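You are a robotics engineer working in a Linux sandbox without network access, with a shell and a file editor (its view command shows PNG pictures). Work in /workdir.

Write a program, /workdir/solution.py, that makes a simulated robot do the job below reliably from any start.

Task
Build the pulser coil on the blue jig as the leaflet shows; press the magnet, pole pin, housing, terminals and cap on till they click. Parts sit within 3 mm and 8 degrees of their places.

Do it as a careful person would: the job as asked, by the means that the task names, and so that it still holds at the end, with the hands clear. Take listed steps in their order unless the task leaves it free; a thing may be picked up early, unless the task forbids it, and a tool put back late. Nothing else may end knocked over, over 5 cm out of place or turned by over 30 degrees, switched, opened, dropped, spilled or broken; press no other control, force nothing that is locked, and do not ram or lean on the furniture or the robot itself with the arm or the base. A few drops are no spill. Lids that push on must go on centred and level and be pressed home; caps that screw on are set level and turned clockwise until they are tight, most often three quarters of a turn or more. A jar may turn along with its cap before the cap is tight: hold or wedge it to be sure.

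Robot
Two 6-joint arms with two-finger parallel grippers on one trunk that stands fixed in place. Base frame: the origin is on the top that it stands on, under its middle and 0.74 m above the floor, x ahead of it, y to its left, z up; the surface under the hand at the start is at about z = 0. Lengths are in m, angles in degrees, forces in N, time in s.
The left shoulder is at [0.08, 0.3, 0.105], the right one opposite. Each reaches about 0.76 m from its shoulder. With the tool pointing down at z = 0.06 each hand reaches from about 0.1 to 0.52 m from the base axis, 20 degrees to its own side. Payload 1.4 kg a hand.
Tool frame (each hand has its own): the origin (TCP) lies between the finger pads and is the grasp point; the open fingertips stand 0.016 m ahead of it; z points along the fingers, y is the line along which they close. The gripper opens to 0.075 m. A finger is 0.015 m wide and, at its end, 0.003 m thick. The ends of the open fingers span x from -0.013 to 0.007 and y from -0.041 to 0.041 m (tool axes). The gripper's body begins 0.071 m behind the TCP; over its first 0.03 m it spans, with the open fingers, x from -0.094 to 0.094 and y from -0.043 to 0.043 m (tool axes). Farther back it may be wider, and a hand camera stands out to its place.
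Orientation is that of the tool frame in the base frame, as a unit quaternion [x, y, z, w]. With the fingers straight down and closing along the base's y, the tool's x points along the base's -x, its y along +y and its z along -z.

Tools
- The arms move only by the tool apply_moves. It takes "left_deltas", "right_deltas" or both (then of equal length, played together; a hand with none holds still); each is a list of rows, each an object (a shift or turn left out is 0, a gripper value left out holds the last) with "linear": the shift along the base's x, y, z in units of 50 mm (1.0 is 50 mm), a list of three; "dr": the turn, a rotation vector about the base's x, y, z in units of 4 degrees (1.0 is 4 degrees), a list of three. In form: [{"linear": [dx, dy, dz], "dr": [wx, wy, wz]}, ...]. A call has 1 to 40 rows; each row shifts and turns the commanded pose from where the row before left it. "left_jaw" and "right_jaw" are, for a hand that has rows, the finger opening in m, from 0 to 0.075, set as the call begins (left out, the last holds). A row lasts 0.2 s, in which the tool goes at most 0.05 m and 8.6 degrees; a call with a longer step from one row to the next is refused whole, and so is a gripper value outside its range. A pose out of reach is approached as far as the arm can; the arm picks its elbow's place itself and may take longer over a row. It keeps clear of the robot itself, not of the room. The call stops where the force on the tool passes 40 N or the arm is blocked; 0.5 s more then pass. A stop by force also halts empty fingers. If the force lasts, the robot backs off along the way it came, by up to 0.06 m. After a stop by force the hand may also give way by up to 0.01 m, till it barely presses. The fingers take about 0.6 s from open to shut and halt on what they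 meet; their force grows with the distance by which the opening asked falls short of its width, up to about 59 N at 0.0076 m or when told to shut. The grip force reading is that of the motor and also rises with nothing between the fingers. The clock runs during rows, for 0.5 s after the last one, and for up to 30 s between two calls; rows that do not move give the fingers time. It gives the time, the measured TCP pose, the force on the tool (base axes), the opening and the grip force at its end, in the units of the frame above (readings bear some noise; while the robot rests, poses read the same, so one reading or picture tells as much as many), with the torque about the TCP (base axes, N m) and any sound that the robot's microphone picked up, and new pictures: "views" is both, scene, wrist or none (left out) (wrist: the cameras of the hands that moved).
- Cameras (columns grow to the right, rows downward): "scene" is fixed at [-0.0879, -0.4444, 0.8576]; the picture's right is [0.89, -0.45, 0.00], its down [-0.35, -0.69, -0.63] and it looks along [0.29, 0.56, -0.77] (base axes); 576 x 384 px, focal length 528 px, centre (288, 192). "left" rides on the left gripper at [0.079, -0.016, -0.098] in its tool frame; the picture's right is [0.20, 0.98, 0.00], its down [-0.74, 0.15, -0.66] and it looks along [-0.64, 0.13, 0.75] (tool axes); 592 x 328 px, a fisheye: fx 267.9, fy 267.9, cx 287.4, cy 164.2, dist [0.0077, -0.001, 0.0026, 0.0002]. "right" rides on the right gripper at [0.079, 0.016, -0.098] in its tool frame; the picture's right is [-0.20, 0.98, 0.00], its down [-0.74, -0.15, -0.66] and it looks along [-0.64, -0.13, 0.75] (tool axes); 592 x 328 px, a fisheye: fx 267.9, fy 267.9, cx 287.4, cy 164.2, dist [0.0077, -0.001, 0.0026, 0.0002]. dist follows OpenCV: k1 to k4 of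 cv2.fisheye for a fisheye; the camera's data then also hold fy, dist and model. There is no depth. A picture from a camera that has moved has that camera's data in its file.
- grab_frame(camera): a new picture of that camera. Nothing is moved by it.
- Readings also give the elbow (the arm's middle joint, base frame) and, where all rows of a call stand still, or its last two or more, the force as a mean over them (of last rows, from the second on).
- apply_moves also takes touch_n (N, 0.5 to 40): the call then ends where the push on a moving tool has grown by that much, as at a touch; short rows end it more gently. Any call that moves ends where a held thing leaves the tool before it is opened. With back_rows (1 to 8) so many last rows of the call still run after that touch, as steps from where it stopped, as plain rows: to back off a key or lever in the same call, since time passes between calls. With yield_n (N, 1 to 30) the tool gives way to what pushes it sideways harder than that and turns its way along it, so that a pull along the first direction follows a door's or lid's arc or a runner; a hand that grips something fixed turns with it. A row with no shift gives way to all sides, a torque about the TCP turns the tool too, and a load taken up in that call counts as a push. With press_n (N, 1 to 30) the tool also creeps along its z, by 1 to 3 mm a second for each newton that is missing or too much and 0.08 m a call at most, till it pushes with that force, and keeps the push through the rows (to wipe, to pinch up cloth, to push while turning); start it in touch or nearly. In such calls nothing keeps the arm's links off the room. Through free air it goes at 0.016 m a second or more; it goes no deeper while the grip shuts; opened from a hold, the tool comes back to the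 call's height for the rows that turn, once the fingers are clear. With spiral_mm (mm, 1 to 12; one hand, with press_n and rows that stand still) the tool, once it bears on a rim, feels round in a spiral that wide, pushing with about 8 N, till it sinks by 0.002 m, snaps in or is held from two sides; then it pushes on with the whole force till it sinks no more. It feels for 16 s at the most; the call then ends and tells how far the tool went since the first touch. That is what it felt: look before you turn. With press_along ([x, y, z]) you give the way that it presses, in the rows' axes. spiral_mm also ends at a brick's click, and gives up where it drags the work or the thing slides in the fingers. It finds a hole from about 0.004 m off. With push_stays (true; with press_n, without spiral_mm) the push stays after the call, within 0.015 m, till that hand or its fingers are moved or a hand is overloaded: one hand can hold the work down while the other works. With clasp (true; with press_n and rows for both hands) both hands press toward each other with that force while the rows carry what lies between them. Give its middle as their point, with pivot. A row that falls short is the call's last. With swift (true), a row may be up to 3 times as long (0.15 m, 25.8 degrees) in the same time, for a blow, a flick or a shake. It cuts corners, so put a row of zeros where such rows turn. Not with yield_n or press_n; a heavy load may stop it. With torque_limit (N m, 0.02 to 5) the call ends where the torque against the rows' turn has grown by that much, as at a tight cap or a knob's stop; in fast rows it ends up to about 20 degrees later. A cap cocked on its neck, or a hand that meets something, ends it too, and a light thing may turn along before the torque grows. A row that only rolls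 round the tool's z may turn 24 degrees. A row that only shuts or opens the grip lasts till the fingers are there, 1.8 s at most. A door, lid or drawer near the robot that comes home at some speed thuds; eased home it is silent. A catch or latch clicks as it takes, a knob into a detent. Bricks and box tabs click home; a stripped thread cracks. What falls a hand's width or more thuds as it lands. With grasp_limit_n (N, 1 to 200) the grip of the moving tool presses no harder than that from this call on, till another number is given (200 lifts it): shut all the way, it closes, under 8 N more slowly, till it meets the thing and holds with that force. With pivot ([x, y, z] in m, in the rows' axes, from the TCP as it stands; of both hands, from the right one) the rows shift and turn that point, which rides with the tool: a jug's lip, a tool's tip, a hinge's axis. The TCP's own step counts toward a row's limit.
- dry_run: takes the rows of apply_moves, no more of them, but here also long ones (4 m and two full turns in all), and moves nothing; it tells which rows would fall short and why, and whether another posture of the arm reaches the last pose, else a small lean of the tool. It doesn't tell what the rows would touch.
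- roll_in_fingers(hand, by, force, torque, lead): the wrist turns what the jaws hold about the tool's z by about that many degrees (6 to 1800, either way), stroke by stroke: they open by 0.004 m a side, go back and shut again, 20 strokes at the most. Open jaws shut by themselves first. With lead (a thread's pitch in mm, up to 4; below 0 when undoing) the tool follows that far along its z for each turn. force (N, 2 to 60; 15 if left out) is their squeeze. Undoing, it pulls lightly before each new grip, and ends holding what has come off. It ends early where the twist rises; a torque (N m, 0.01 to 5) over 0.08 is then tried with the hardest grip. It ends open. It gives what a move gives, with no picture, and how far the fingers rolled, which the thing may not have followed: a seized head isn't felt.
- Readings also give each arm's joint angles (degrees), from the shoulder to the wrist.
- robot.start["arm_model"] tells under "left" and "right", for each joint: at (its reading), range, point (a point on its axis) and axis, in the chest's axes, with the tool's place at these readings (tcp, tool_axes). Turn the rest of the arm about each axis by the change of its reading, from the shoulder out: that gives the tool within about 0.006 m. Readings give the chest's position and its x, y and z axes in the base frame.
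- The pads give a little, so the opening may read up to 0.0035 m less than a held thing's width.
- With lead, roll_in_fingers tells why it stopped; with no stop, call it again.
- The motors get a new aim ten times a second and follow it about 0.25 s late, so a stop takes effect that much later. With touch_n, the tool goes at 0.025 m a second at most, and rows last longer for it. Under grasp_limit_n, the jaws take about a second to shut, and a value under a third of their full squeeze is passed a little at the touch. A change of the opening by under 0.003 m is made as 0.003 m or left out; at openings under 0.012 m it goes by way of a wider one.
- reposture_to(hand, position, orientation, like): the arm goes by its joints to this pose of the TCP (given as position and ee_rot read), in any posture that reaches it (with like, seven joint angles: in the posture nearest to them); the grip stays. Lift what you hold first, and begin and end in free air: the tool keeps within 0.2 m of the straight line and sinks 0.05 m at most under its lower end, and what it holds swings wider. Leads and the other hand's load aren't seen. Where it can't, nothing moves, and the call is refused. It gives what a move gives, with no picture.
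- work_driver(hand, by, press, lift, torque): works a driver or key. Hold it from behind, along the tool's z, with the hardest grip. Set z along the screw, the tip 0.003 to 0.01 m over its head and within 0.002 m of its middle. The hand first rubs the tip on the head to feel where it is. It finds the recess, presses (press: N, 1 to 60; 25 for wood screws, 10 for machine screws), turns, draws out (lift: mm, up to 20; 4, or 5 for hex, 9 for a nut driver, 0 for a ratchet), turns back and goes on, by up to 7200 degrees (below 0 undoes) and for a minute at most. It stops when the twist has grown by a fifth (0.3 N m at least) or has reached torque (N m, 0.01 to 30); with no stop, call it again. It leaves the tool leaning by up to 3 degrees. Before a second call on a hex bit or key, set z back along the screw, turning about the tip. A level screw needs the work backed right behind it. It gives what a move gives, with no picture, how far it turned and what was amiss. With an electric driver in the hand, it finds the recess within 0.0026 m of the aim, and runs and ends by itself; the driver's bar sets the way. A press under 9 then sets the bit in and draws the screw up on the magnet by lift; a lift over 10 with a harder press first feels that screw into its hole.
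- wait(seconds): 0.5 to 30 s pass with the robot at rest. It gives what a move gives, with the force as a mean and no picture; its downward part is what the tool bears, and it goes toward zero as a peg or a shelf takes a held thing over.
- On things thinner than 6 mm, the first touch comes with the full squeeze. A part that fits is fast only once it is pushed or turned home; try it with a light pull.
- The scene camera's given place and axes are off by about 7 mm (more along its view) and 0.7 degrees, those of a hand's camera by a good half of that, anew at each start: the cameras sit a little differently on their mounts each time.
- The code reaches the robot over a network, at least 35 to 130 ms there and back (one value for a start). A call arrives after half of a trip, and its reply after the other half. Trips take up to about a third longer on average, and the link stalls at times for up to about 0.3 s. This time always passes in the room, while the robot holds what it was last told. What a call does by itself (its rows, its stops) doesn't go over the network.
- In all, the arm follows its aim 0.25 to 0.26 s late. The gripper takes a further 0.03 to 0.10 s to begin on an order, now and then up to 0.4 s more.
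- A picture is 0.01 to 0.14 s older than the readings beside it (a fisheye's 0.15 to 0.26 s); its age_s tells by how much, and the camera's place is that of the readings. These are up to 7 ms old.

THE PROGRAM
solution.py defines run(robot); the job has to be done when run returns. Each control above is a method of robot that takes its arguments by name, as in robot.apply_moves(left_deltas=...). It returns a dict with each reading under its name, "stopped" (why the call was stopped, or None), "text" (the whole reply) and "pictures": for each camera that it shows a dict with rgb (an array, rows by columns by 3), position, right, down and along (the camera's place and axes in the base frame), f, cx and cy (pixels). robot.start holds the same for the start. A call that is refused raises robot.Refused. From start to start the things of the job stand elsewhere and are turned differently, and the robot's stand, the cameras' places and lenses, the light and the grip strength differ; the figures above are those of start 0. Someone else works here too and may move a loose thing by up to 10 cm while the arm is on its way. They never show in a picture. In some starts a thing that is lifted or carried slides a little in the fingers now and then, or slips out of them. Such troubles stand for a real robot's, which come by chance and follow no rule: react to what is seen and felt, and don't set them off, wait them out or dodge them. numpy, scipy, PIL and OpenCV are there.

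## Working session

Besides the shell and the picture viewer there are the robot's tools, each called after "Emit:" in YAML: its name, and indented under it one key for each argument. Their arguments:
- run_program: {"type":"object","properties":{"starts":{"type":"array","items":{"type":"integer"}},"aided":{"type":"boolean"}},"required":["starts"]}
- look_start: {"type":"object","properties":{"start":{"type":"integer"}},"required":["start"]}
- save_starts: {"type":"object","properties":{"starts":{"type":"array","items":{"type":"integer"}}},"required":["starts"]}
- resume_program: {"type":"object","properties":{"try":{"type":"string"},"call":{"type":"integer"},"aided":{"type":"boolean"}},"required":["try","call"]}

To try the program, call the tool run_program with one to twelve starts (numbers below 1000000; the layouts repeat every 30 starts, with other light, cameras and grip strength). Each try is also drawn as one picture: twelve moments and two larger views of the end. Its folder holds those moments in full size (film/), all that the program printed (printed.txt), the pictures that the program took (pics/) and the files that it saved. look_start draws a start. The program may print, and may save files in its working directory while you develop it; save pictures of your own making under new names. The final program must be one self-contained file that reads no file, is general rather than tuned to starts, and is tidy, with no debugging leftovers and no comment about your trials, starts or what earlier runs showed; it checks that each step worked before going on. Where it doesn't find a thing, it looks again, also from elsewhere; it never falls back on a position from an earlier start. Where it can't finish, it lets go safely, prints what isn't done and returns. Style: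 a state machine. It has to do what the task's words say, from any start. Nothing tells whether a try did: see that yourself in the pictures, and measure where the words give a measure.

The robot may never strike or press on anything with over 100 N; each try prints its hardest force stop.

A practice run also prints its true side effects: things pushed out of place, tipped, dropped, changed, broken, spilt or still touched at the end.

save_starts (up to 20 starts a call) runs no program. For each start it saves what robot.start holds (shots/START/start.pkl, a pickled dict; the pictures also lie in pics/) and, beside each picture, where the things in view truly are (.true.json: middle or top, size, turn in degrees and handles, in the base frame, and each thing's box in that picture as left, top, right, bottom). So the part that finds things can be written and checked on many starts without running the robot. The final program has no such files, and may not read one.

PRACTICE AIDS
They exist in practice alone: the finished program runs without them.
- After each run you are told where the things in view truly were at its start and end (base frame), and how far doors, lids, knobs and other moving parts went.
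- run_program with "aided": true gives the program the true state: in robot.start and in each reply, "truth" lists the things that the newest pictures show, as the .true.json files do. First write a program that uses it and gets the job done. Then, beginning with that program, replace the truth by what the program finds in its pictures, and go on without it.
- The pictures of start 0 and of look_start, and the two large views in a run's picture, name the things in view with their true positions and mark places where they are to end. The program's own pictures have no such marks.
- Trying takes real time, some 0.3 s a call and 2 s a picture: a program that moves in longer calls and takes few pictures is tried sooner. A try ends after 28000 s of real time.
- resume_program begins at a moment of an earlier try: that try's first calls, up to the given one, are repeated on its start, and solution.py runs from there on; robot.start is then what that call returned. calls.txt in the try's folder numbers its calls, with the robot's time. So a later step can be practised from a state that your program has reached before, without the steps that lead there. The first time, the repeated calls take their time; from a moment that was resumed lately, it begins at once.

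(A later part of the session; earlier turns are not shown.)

```bash
cd /workdir && cp -r src bak/src_039 && ls && wc -l src/*
```

```text
bak
dev
pics
runs
shots
solution.py
src
start0
tmp
   164 src/a_geometry.py
   340 src/b_vision.py
   138 src/c_things.py
   110 src/d_belief.py
   224 src/e_arm.py
   172 src/f_cell.py
   343 src/g_find.py
   184 src/h_plan.py
   504 src/i_job.py
  2179 total
True
[520109, 324742, 220908, 804817, 776022, 804351, 789786, 162896, 143614, 29441] [29, 22, 18, 7, 12, 21, 6, 26, 4, 11]
[407277, 580442, 761908, 281985, 100577, 812804, 152904, 421980, 559115, 725416] [27, 2, 28, 15, 17, 14, 24, 0, 5, 16]
[160435, 353920, 37261, 567309, 421063, 570638, 195293, 158749, 652850, 116133] [25, 10, 1, 9, 13, 8, 23, 19, 20, 3]
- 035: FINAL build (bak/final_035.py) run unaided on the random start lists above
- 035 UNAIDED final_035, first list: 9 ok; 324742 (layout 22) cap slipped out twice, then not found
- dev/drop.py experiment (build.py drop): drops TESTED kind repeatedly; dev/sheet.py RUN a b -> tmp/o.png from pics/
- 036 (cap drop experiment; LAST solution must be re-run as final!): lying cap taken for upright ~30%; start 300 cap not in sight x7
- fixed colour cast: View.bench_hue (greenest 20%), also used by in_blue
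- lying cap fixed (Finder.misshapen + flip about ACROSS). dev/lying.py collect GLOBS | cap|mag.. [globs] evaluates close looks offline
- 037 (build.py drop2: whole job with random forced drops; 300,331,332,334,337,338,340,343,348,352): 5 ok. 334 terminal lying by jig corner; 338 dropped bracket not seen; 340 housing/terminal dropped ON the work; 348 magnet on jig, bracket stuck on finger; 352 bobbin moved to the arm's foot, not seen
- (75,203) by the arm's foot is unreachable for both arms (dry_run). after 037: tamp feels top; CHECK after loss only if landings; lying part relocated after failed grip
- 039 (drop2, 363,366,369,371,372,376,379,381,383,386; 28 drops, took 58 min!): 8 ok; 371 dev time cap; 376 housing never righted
```

```bash
cd /workdir && cat src/i_job.py
```

```text
# --------------------------------------------------------------------------------- the job

class State(Enum):
    FIND_JIG = auto()
    CALIBRATE = auto()
    SURVEY = auto()
    INSPECT = auto()
    GRASP = auto()
    SET_DOWN = auto()
    CARRY = auto()
    INSERT = auto()
    PRESS = auto()
    RELEASE = auto()
    CHECK = auto()
    TAMP = auto()
    UNDO = auto()
    EASE_OUT = auto()
    RECOVER = auto()
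    FINISH = auto()
    END = auto()


class Job:
    """The state machine. Each state is the method of its name, which returns the next state."""

    TROUBLES = Setback, ValueError  # the latter comes of a fit that breaks down
    MOST_SETBACKS = 12  # for one step
    MOST_LANDINGS = 28  # in search of a seat
    BRACKET_PLAY = spread((0.8, 0.8, 0.1), (0.1, 0.1, 1.2))
    CLOSE_LOOKS = (0.17, 10), (0.2, -12), (0.22, 28)  # distance and lean

    def __init__(self, robot):
        self.cell = Cell(robot)
        self.part = self.plan = None
        self.leads, self.visited, self.failed, self.landings = [], [], [], []
        self.setbacks = self.surveys = self.searches = self.carries = self.presses = 0
        self.refusals = self.undoings = 0

    def run(self):
        state = State.FIND_JIG
        while state is not State.END:
            try:
                state = getattr(self, state.name.lower())()
            except self.TROUBLES as setback:
                print(f"{self.kind.name}: {setback}")
                state = self.once_more(State.RECOVER)

    def once_more(self, state):
        self.setbacks += 1
        return state if self.setbacks <= self.MOST_SETBACKS else State.FINISH

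    # What the states share

    @property
    def missing(self):
        return [kind for kind, _ in STEPS[len(self.cell.built):]]

    @property
    def kind(self):
        return self.missing[0]

    @property
    def arm(self):
        return self.plan.arm

    @property
    def clicked(self):
        return self.cell.link.clicks > sum(part.kind.clicks for part in self.cell.built)

    @property
    def unsure(self):
        """The parts that may need a push on their tops: this step's and, after a pop, all that stick out."""
        return [self.part] + [part for part in self.cell.built
                              if self.cell.link.popped and part.kind in (PIN, TERMINAL)]

    @property
    def gripping(self):
        return max(self.plan.width - 4 * MM, 0.8 * MM) < self.arm.opening < self.plan.width + 1.5 * MM

    def check_grip(self):
        if not self.gripping:
            raise Setback("it isn't between the fingers as it should be")

    def seat(self):
        """Where the part of this step belongs."""
        cell = self.cell
        kind, along = STEPS[len(cell.built)]
        base = [cell.jig, *(part for part in cell.built if not part.kind.round)][-1].pose()
        height = cell.jig.position[2] + kind.seat + kind.height / 2
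        return pose([*apply(base, AHEAD * along)[:2], height], turn(UP * bearing(base[:3, 0])))

    def off_seat(self):
        return gap(self.seat(), self.part.pose())

    @property
    def sunk(self):
        off = self.off_seat()
        return self.kind.travel and off[2] < min(0.6 * self.kind.travel, 3.6 * MM) and norm(off[:2]) < 5 * MM

    def above_seat(self, height):
        """The tool's pose that holds the part this high over its seat."""
        return shifted(self.seat(), UP * height) @ inverse(self.part.local())

    def rests_on_rim(self):
        self.check_grip()
        self.cell.touches(self.part, self.kind.shape.corners, JIG_TOP + self.kind.seat + self.kind.travel)

    def watch(self, carried=False):
        """Look at the work, and at the part in the hand, which may have slid."""
        cell, arm = self.cell, self.arm
        view = cell.photo(arm)
        cell.sight(arm, view, cell.jig, 0.5)
        if carried:
            cell.sight_carried(arm, view)
        elif arm.held:
            cell.belief.loosen(arm.held, spread((0.2, 0, 0.3), 0))
            cell.sight(arm, view, arm.held, 0.4)
        for part in cell.built:
            if part.kind is BRACKET:
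                cell.belief.fade(part, 0.95)
            if not part.kind.round:
                cell.sight(arm, view, part)
        return view

    def let_go(self, opening):
        """Open the fingers and draw them up off the part."""
        arm, part = self.arm, self.part
        if arm.held:
            part.put(part.pose(), spread(1.5, 3))
            arm.held = None
        arm.set_jaw(opening)
        top = apply(part.pose(), part.shape.corners)[:, 2].max()
        arm.lift(max(top - apply(arm.pose(), FINGERTIP)[:, 2].min(), 0) + 12 * MM)

    def expect_part(self):
        """Note that the part should lie about where it was last known to be."""
        self.leads.append(Lead(self.kind, self.part.pose(), 1.0))

    # The states

    def find_jig(self):
        """The scene camera shows the jig; if it doesn't, the hands look for it."""
        cell = self.cell

        def views():
            if not self.setbacks:
                yield View(cell.link.robot.start["pictures"]["scene"])
            cell.park()
            if self.setbacks % 2 == 0:
                yield View(cell.link.call("grab_frame", camera="scene")["pictures"]["scene"])
            for arm, x in product(cell.arms, (0.25, 0.35)):
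                yield cell.look_at(arm, AHEAD * x, 0.25, 15, 5 * self.setbacks)

        for view in filter(None, views()):
            share, place = spot_jig(view)
            if 0.7 < share < 0.9:  # it is partly hidden
                share, place = spot_jig(cell.look_at(cell.arms[0], place[:3, 3], 0.23, 12) or view)
            if share > 0.7:
                cell.add_jig(place)
                return State.CALIBRATE
        raise Setback("the jig is nowhere to be seen")

    def calibrate(self):
        """Look at the jig from several sides, to learn where the hands and their cameras truly are."""
        cell = self.cell
        for arm in cell.arms:
            seen = 0
            for station in ((0.23, 12, 0), (0.19, -10, -45), (0.2, 25, -30), (0.19, -5, 40)):
                if view := cell.look_at(arm, cell.jig.position, *station):
                    cell.sight(arm, view, arm.fingers)
                    if not seen:
                        cell.glimpse_jig(arm, view)
                    seen += bool(cell.sight(arm, view, cell.jig, 0.5))
            if seen < 3 - self.setbacks // 2:
                raise Setback(f"the {arm.name} hand doesn't see the jig where it seemed to be")
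        return State.SURVEY

    def survey(self):
        """Look over the whole bench for the parts, each time from other places."""
        cell, stations = self.cell, []
        middle = cell.jig.position * [1, 1, 0]
        aside = towards(2.4 * self.surveys) * 0.04 * bool(self.surveys)
        self.surveys += 1
        for arm in cell.arms[::-1]:
            stations += [(arm, middle + aside + [x, y * arm.side, 0], 0.25, lean) for x, y, lean in
                         ((-0.13, 0.06, 5), (0, 0.05, 15), (0.11, 0.06, 22), (0.11, 0.21, 20), (0, 0.23, 8))]
            stations.append((arm, arm.chain.foot + aside + towards(-0.6 * arm.side) * 0.17, 0.23, -12))
            if self.searches:
                stations.append((arm, arm.chain.foot + aside + towards(-1.1 * arm.side) * 0.18, 0.23, -5, 60))
        cell.boards, cell.loose, self.leads, self.visited = [], [], [], []
        finder = Finder(cell, list(cell.look_around(stations)), spread(2.5, 0.5), grid(middle, SURVEYED))
        cell.bench = finder.bench()
        finder.find_boards()
        for kind in sorted(self.missing, key=PLAINEST_FIRST.index):
            leads = finder.leads(kind, 5)
            self.leads += leads[:3 + 2 * self.searches]
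            if leads and leads[0].merit > Lead.LIKELY:
                cell.add_loose(kind, leads[0].place)
        return State.INSPECT

    @property
    def enough(self):
        """A doubtful find counts only once the whole bench has been searched for a better one."""
        return Lead.LIKELY * (1 if self.searches else 0.5)

    def best_lead(self):
        leads = [lead for lead in self.leads if lead.kind is self.kind and lead.promise > self.enough]
        return max(leads, key=lambda lead: lead.promise) if leads and len(self.visited) < 8 else None

    def inspect(self):
        """Take a close look at where the next part seems to lie, and at all that lies around it."""
        cell, lead = self.cell, self.best_lead()
        if not lead:
            self.searches += 1
            raise Setback("it isn't in sight")
        point = np.minimum(lead.place[:3, 3], [1, 1, 0.03])
        self.visited.append(point)
        arms = sorted(cell.arms, key=lambda arm: abs(norm(point - arm.chain.foot) - 0.33))
        stations = [(arm, point, distance, lean, swing + 15 * np.sin(2.4 * self.setbacks))
                    for (distance, lean), arm, swing in product(self.CLOSE_LOOKS, arms, (-25, 25, -55, 55, 0))]
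        views = list(islice(cell.look_around(stations), 2 + (self.setbacks > 1)))
        self.leads.remove(lead)
        if not views:
            raise Setback("no hand can get a close look at it")
        finder = Finder(cell, views, spread(1.5, 0.3), grid(point, (0.07, 0.07)))
        for board in cell.boards:
            finder.refit(board, spread((4, 4, 0.1), (0.05, 0.05, 1)))
        finder.lay_out()
        self.leads = [other for other in self.leads if other.kind is not self.kind or not other.near(point, 0.02)]
        older = list(self.leads)
        for found, part in self.take_stock(finder, lead)[::(-1) ** (self.setbacks // 2)]:
            if found.kind is self.kind and found.near(point, 0.03) and found.merit > self.enough:
                self.part = part
                return State.GRASP if found.merit > 0 or lead.inspected or found is self.best_lead() else State.INSPECT
        self.leads = [other for other in self.leads if other not in older or other.kind is not self.kind
                      or other.merit > min(lead.merit - 0.08, 0)]
        return State.INSPECT

    def take_stock(self, finder, lead):
        """Find anew the parts that lie around a lead. One whose two ends look alike is taken
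        not to have turned round."""
        cell, finds = self.cell, []
        stale = [part for part in cell.loose if lead.near(part.position, 0.06)]
        cell.loose = [part for part in cell.loose if part not in stale]
        for kind in sorted(self.missing, key=PLAINEST_FIRST.index):
            leads = finder.leads(kind, 4 if kind is self.kind else 2)
            if found := max(leads, key=lambda each: each.merit + 0.05 * each.near(self.visited[-1], 0.02),
                            default=None):
                if kind in REVERSIBLE and found.place[:3, 2] @ lead.place[:3, 2] < -0.3 and kind is lead.kind:
                    found.place = turned_over(found.place)
                found.inspected = any(found.near(spot, 0.03) for spot in self.visited)
                self.leads.append(found)
                same = [part for part in stale if part.kind is kind and found.near(part.position, 0.02)]
                if found.merit > (Lead.LIKELY if same or kind is self.kind else 0.05):
                    stale = [part for part in stale if part not in same]
                    finds.append((found, cell.add_loose(kind, found.place)))
        cell.loose += [part for part in stale if part.kind is not self.kind and not self.setbacks]
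        return finds

    def grasp(self):
        cell, part = self.cell, self.part
        plan = self.plan = Planner(cell, part, self.seat(), self.failed, self.setbacks).best()
        arm = plan.arm

        def above(height):
            tool = part.pose() @ plan.grip
            return shifted(tool, unit(UP - tool[:3, 1] * tool[2, 1]) * height)

        self.failed.append(above(0))
        rise = apply(part.pose(), part.shape.corners)[:, 2].max() - apply(above(0), FINGERTIP)[:, 2].min()
        cell.go(arm, above(rise + 12 * MM), jaw=plan.opening + 15 * MM)
        if not cell.sight(arm, self.watch() if cell.jig.distance(part.position) < 0.05 else cell.photo(arm), part):
            raise Setback("it isn't where it was")
        arm.move([above(rise + 3 * MM)], pace=0.005, rest=2, jaw=plan.opening)
        arm.settle(above(rise + 3 * MM), 0.7 * MM, 3)
        arm.nudge(gap(arm.pose(), above(2 * MM)), pace=0.004)
        cell.sight(arm, cell.photo(arm), part)
        if part.kind.round:
            self.feel_floor(above(0))
        arm.settle(above(0), 0.6 * MM, 5)
        short = gap(above(0), arm.pose())
        if norm(short[:2]) > 3 * MM or short[2] > min(0.6 * rise, 6 * MM):
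            raise Setback("the fingers don't get down beside it")
        arm.nudge(UP * max(arm.lag - 5 * MM, 0), rest=7, jaw=0, grasp_limit_n=45)
        if not self.gripping:
            arm.set_jaw(plan.opening)
            raise Setback("the fingers don't get hold of it")
        self.leads = [lead for lead in self.leads if lead.kind is not part.kind or not lead.near(part.position, 0.01)]
        self.visited, self.landings, self.searches, self.carries = [], [], 0, 0
        slip = gap(inverse(plan.grip), inverse(arm.pose()) @ part.pose()) * [1, 0, 1, 0, 1, 0]
        part.put(shifted(inverse(plan.grip if plan.hold is None else plan.hold), slip),
                 spread((0.8, 0.3, 1.2), (0.7, 2, 0.7)), arm)
        cell.loose.remove(part)
        arm.held = part
        if self.clicked:
            return State.EASE_OUT if part.kind is MAGNET and self.refusals else State.RELEASE
        arm.lift(0.02)
        self.check_grip()
        return State.SET_DOWN if plan.hold is None else State.CARRY

    def feel_floor(self, tool):
        """Touch the surface beside the part, as pictures tell too little of a small part's distance."""
        cell, arm = self.cell, self.arm
        floor = self.part.shape.lowest(self.part.pose())
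        drop = apply(tool, FINGERTIP)[:, 2].min() - floor
        if cell.risk(shifted(tool, UP * (1.5 * MM - drop)), arm.points(), self.part) < 2.5:
            arm.settle(tool, 1.2 * MM, 2)
            if arm.lower(drop + 7 * MM) and abs(apply(arm.pose(), FINGERTIP)[:, 2].min() - floor - 1.5 * MM) < 5 * MM:
                cell.touches(arm, FINGERTIP, floor)
            arm.nudge(UP * (arm.lag + drop), pace=0.004)

    def set_down(self):
        """Put the part on the bench, to take it anew from there. A spot that was tried counts as taken."""
        cell, arm, part = self.cell, self.arm, self.part
        spot, self.plan = self.plan.spot, replace(self.plan, hold=None, spot=None)
        if spot is None:
            spot = Planner(cell, part, self.seat()).put_away(self.plan)
        cell.add_loose(part.kind, spot @ part.local())
        cell.go(arm, shifted(spot, UP * 8 * MM), pace=0.02)
        arm.lower(20 * MM)
        arm.nudge(UP * (arm.lag - MM), pace=0.004)
        self.let_go(self.plan.width + 20 * MM)
        self.expect_part()
        if part.kind is PIN and self.refusals >= 3 and self.undoings < 2:
            return State.UNDO
        return self.once_more(State.INSPECT)

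    def carry(self):
        """Bring the part over its seat. A small one first touches the rim, which tells its height."""
        cell, arm, kind = self.cell, self.arm, self.kind
        self.carries += 1
        self.landings, self.presses = [], 0
        across = unit(self.above_seat(0)[:3, 1] * [1, 1, 0])
        aside = across * np.copysign(5 * MM, across @ (cell.jig.position - self.seat()[:3, 3]))
        aside *= kind.round and kind.travel > 0
        cell.go(arm, shifted(self.above_seat(kind.travel + 12 * MM), aside), pace=0.02)
        self.check_grip()
        self.watch(carried=True)
        goal = shifted(self.above_seat(kind.travel + 5 * MM), aside)
        arm.move([goal], pace=0.004, rest=1)
        arm.settle(goal, 1.5 * MM, 2)
        if kind.round and arm.lower(14 * MM):
            if abs(self.off_seat()[2] - kind.travel - MM) > 4 * MM:  # it isn't held as it seemed to be
                cell.belief.reset(self.part, spread((1.5, 0.3, 4), (0.7, 2, 0.7)))
            self.rests_on_rim()
        self.watch()
        return State.INSERT

    def insert(self):
        """Set the part on its seat. While it lands on a rim, lift it a little and try beside that,
        farther and farther from the middle."""
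        arm, kind, landings = self.arm, self.kind, self.landings
        if self.clicked:
            return State.PRESS
        if len(landings) == self.MOST_LANDINGS:
            raise Setback("it doesn't go into its seat")
        misses = sum(height < min(landings) + 5 * MM for height in landings)
        aside = np.r_[towards(2.4 * misses), UP * np.sin(1.7 * misses)] * spread(0.5, 0.4) * np.sqrt(max(misses - 2, 0))
        goal = shifted(self.above_seat(self.off_seat()[2] + 2 * MM if landings else kind.travel + 5 * MM), aside)
        lifted = shifted(arm.aim, UP * (arm.lag + 1.5 * MM + goal[2, 3] - arm.pose()[2, 3]))
        arm.send([lifted, shifted(lifted, gap(arm.pose(), goal) * [1, 1, 0, 1, 1, 1] * 0.8)], pace=0.004, rest=1)
        if not landings:
            arm.settle(goal, 0.8 * MM, 2)
        if arm.lower(self.off_seat()[2] + 4 * MM) and kind is PIN:
            self.rests_on_rim()
        landings.append(self.off_seat()[2])
        self.check_grip()
        if self.sunk:
            return State.PRESS
        if len(landings) % 3 == 1 or kind is PIN:
            self.watch()
        if kind.guided or kind.travel and len(landings) < 9:
            return State.INSERT
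        return State.PRESS if norm(self.off_seat()[:2] - aside[:2]) < 1.4 * MM else State.INSERT

    def press(self):
        """Push the part down, harder and harder till it clicks."""
        arm, part, kind = self.arm, self.part, self.kind
        joints, point = arm.joints, part.position if arm.held else apply(arm.pose(), FINGERTIP.mean(0))
        self.presses += 1
        for force in (10, 17, 23, 29) if kind.clicks else (6,):
            arm.push(joints, point, force)
            if self.clicked:
                break
        arm.push(joints, point, 1)
        if self.clicked or not arm.held:
            return State.RELEASE
        if self.plan.steep:
            part.place = turned_over(part.place)
            raise Setback("it doesn't click with this end down")
        if self.presses >= (2 if kind is PIN else 6):
            self.refusals += kind is PIN
            raise Setback("it doesn't click")
        return State.RELEASE if kind.guided else State.INSERT

    def release(self):
        self.let_go(self.plan.width + 6 * MM)
        return State.CHECK

    def check(self):
        """A part is home once it has clicked or, if it isn't one that clicks, is seen in its seat."""
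        cell, part, kind = self.cell, self.part, self.kind
        part.put(self.seat(), spread(0.3, 0.4) if self.clicked else spread(1.5, (3, 3, 0.01 if kind.round else 2)))
        cell.loose.append(part)
        seen = cell.sight(self.arm, self.watch(), part, 0.4)
        if not (seen or self.clicked):
            stations = [(self.arm, part.position, 0.17, 10, swing) for swing in (-30, 30, 0)]
            seen = any(cell.sight(self.arm, view.evened, part, 0.33) for view in cell.look_around(stations))
        seated = (seen and norm(self.off_seat()[:3]) < (4 if kind.clicks else 2.8) * MM
                  and tilt_of(part.pose()) < 7 * DEG)
        cell.loose.remove(part)
        if self.clicked or seated and not kind.clicks:
            base = cell.built[0] if cell.built else cell.jig
            part.put(inverse(base.pose()) @ self.seat(), spread(0.3, 0.4) if cell.built else self.BRACKET_PLAY, base)
            cell.link.popped &= not kind.clicks
            cell.built.append(part)
            self.failed, self.setbacks, self.refusals = [], 0, 0
            return State.INSPECT if self.missing else State.FINISH
        self.expect_part()
        if not seated:
            raise Setback("it doesn't sit right")
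        if self.presses <= 2 * len(self.unsure) and kind is not PIN:
            return State.TAMP
        self.part = cell.add_loose(kind, turned_over(self.seat()) if kind in REVERSIBLE else self.seat())
        return self.once_more(State.GRASP)

    def tamp(self):
        """Press on a part's top with the shut fingertips."""
        cell, arm, part = self.cell, self.arm, self.unsure[self.presses % len(self.unsure)]

        def above(height):
            place = self.seat() if part is self.part else part.pose()
            top = apply(place, [0 if part.kind.round else 13 * MM, 0, part.kind.height / 2 + height])
            return hand_pose(top, bearing(top - arm.chain.foot)) @ pose(-FINGERTIP.mean(0))

        cell.go(arm, above(15 * MM), jaw=0)
        self.watch()
        arm.settle(above(7 * MM), 0.6 * MM)
        if not arm.lower(12 * MM) or gap(above(0), arm.pose())[2] < -2 * MM:
            raise Setback("the fingertips don't feel its top")
        return State.PRESS

    def undo(self):
        """The pin won't click on a magnet that is upside down, so go back to the magnet."""
        self.failed, self.setbacks = [], 0
        self.undoings += 1
        self.leads = [lead for lead in self.leads if lead.kind is not MAGNET]
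        self.part = self.cell.add_loose(MAGNET, self.cell.built.pop().pose())
        return State.GRASP

    def ease_out(self):
        """Rock the part till it pops out of its seat, to turn it over on the bench."""
        arm, start = self.arm, self.arm.pose()
        for angle in np.array([16, -16, 19, -19, 22, -22, 25, -25]) * DEG:
            with suppress(Setback):  # the jerk of the pop may stop the arm
                arm.move([arm.within_reach(shifted(start, np.r_[0, 0, 0, self.seat()[:3, 1] * angle]))], rest=2)
            if not self.clicked:
                self.part.place, self.refusals = turned_over(self.part.place), 0
                arm.lift(0.02)
                return State.SET_DOWN
            if arm.stopped:
                break
        arm.move([start], rest=2)
        raise Setback("it doesn't come out")

    def recover(self):
        """Get clear after a setback, and take the step up again from where that is possible."""
        cell = self.cell
        if not cell.bench:
            return State.FIND_JIG
        if self.plan and self.clicked:
            return State.RELEASE
        if self.plan and self.arm.held:
            self.arm.set_jaw(0)
            if self.gripping:
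                self.arm.lift(0.015)
                onward = self.plan.hold is not None and self.carries < 2 and not self.landings
                return State.CARRY if onward else State.SET_DOWN
            self.let_go(self.plan.width + 6 * MM)
            if self.landings and norm(self.off_seat()[:2]) < 4 * MM:
                return State.CHECK
            self.expect_part()
        for arm in cell.arms:
            if arm.pose()[2, 3] < 0.06:
                arm.lift(0.065 - arm.pose()[2, 3])
        return State.INSPECT if self.best_lead() else State.SURVEY

    def finish(self):
        """Put down what is still held, take the hands away and tell what isn't done."""
        if self.plan and self.arm.held:
            with suppress(*self.TROUBLES):
                self.set_down()
            if self.arm.held:
                with suppress(*self.TROUBLES):
                    self.arm.lower(0.2)
                    self.let_go(self.plan.width + 10 * MM)
        with suppress(*self.TROUBLES):
            self.cell.park()
        print("Not done: " + ", ".join(kind.name for kind in self.missing) if self.missing else "The coil is built.")
        return State.END


def run(robot):
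    Job(robot).run()
```

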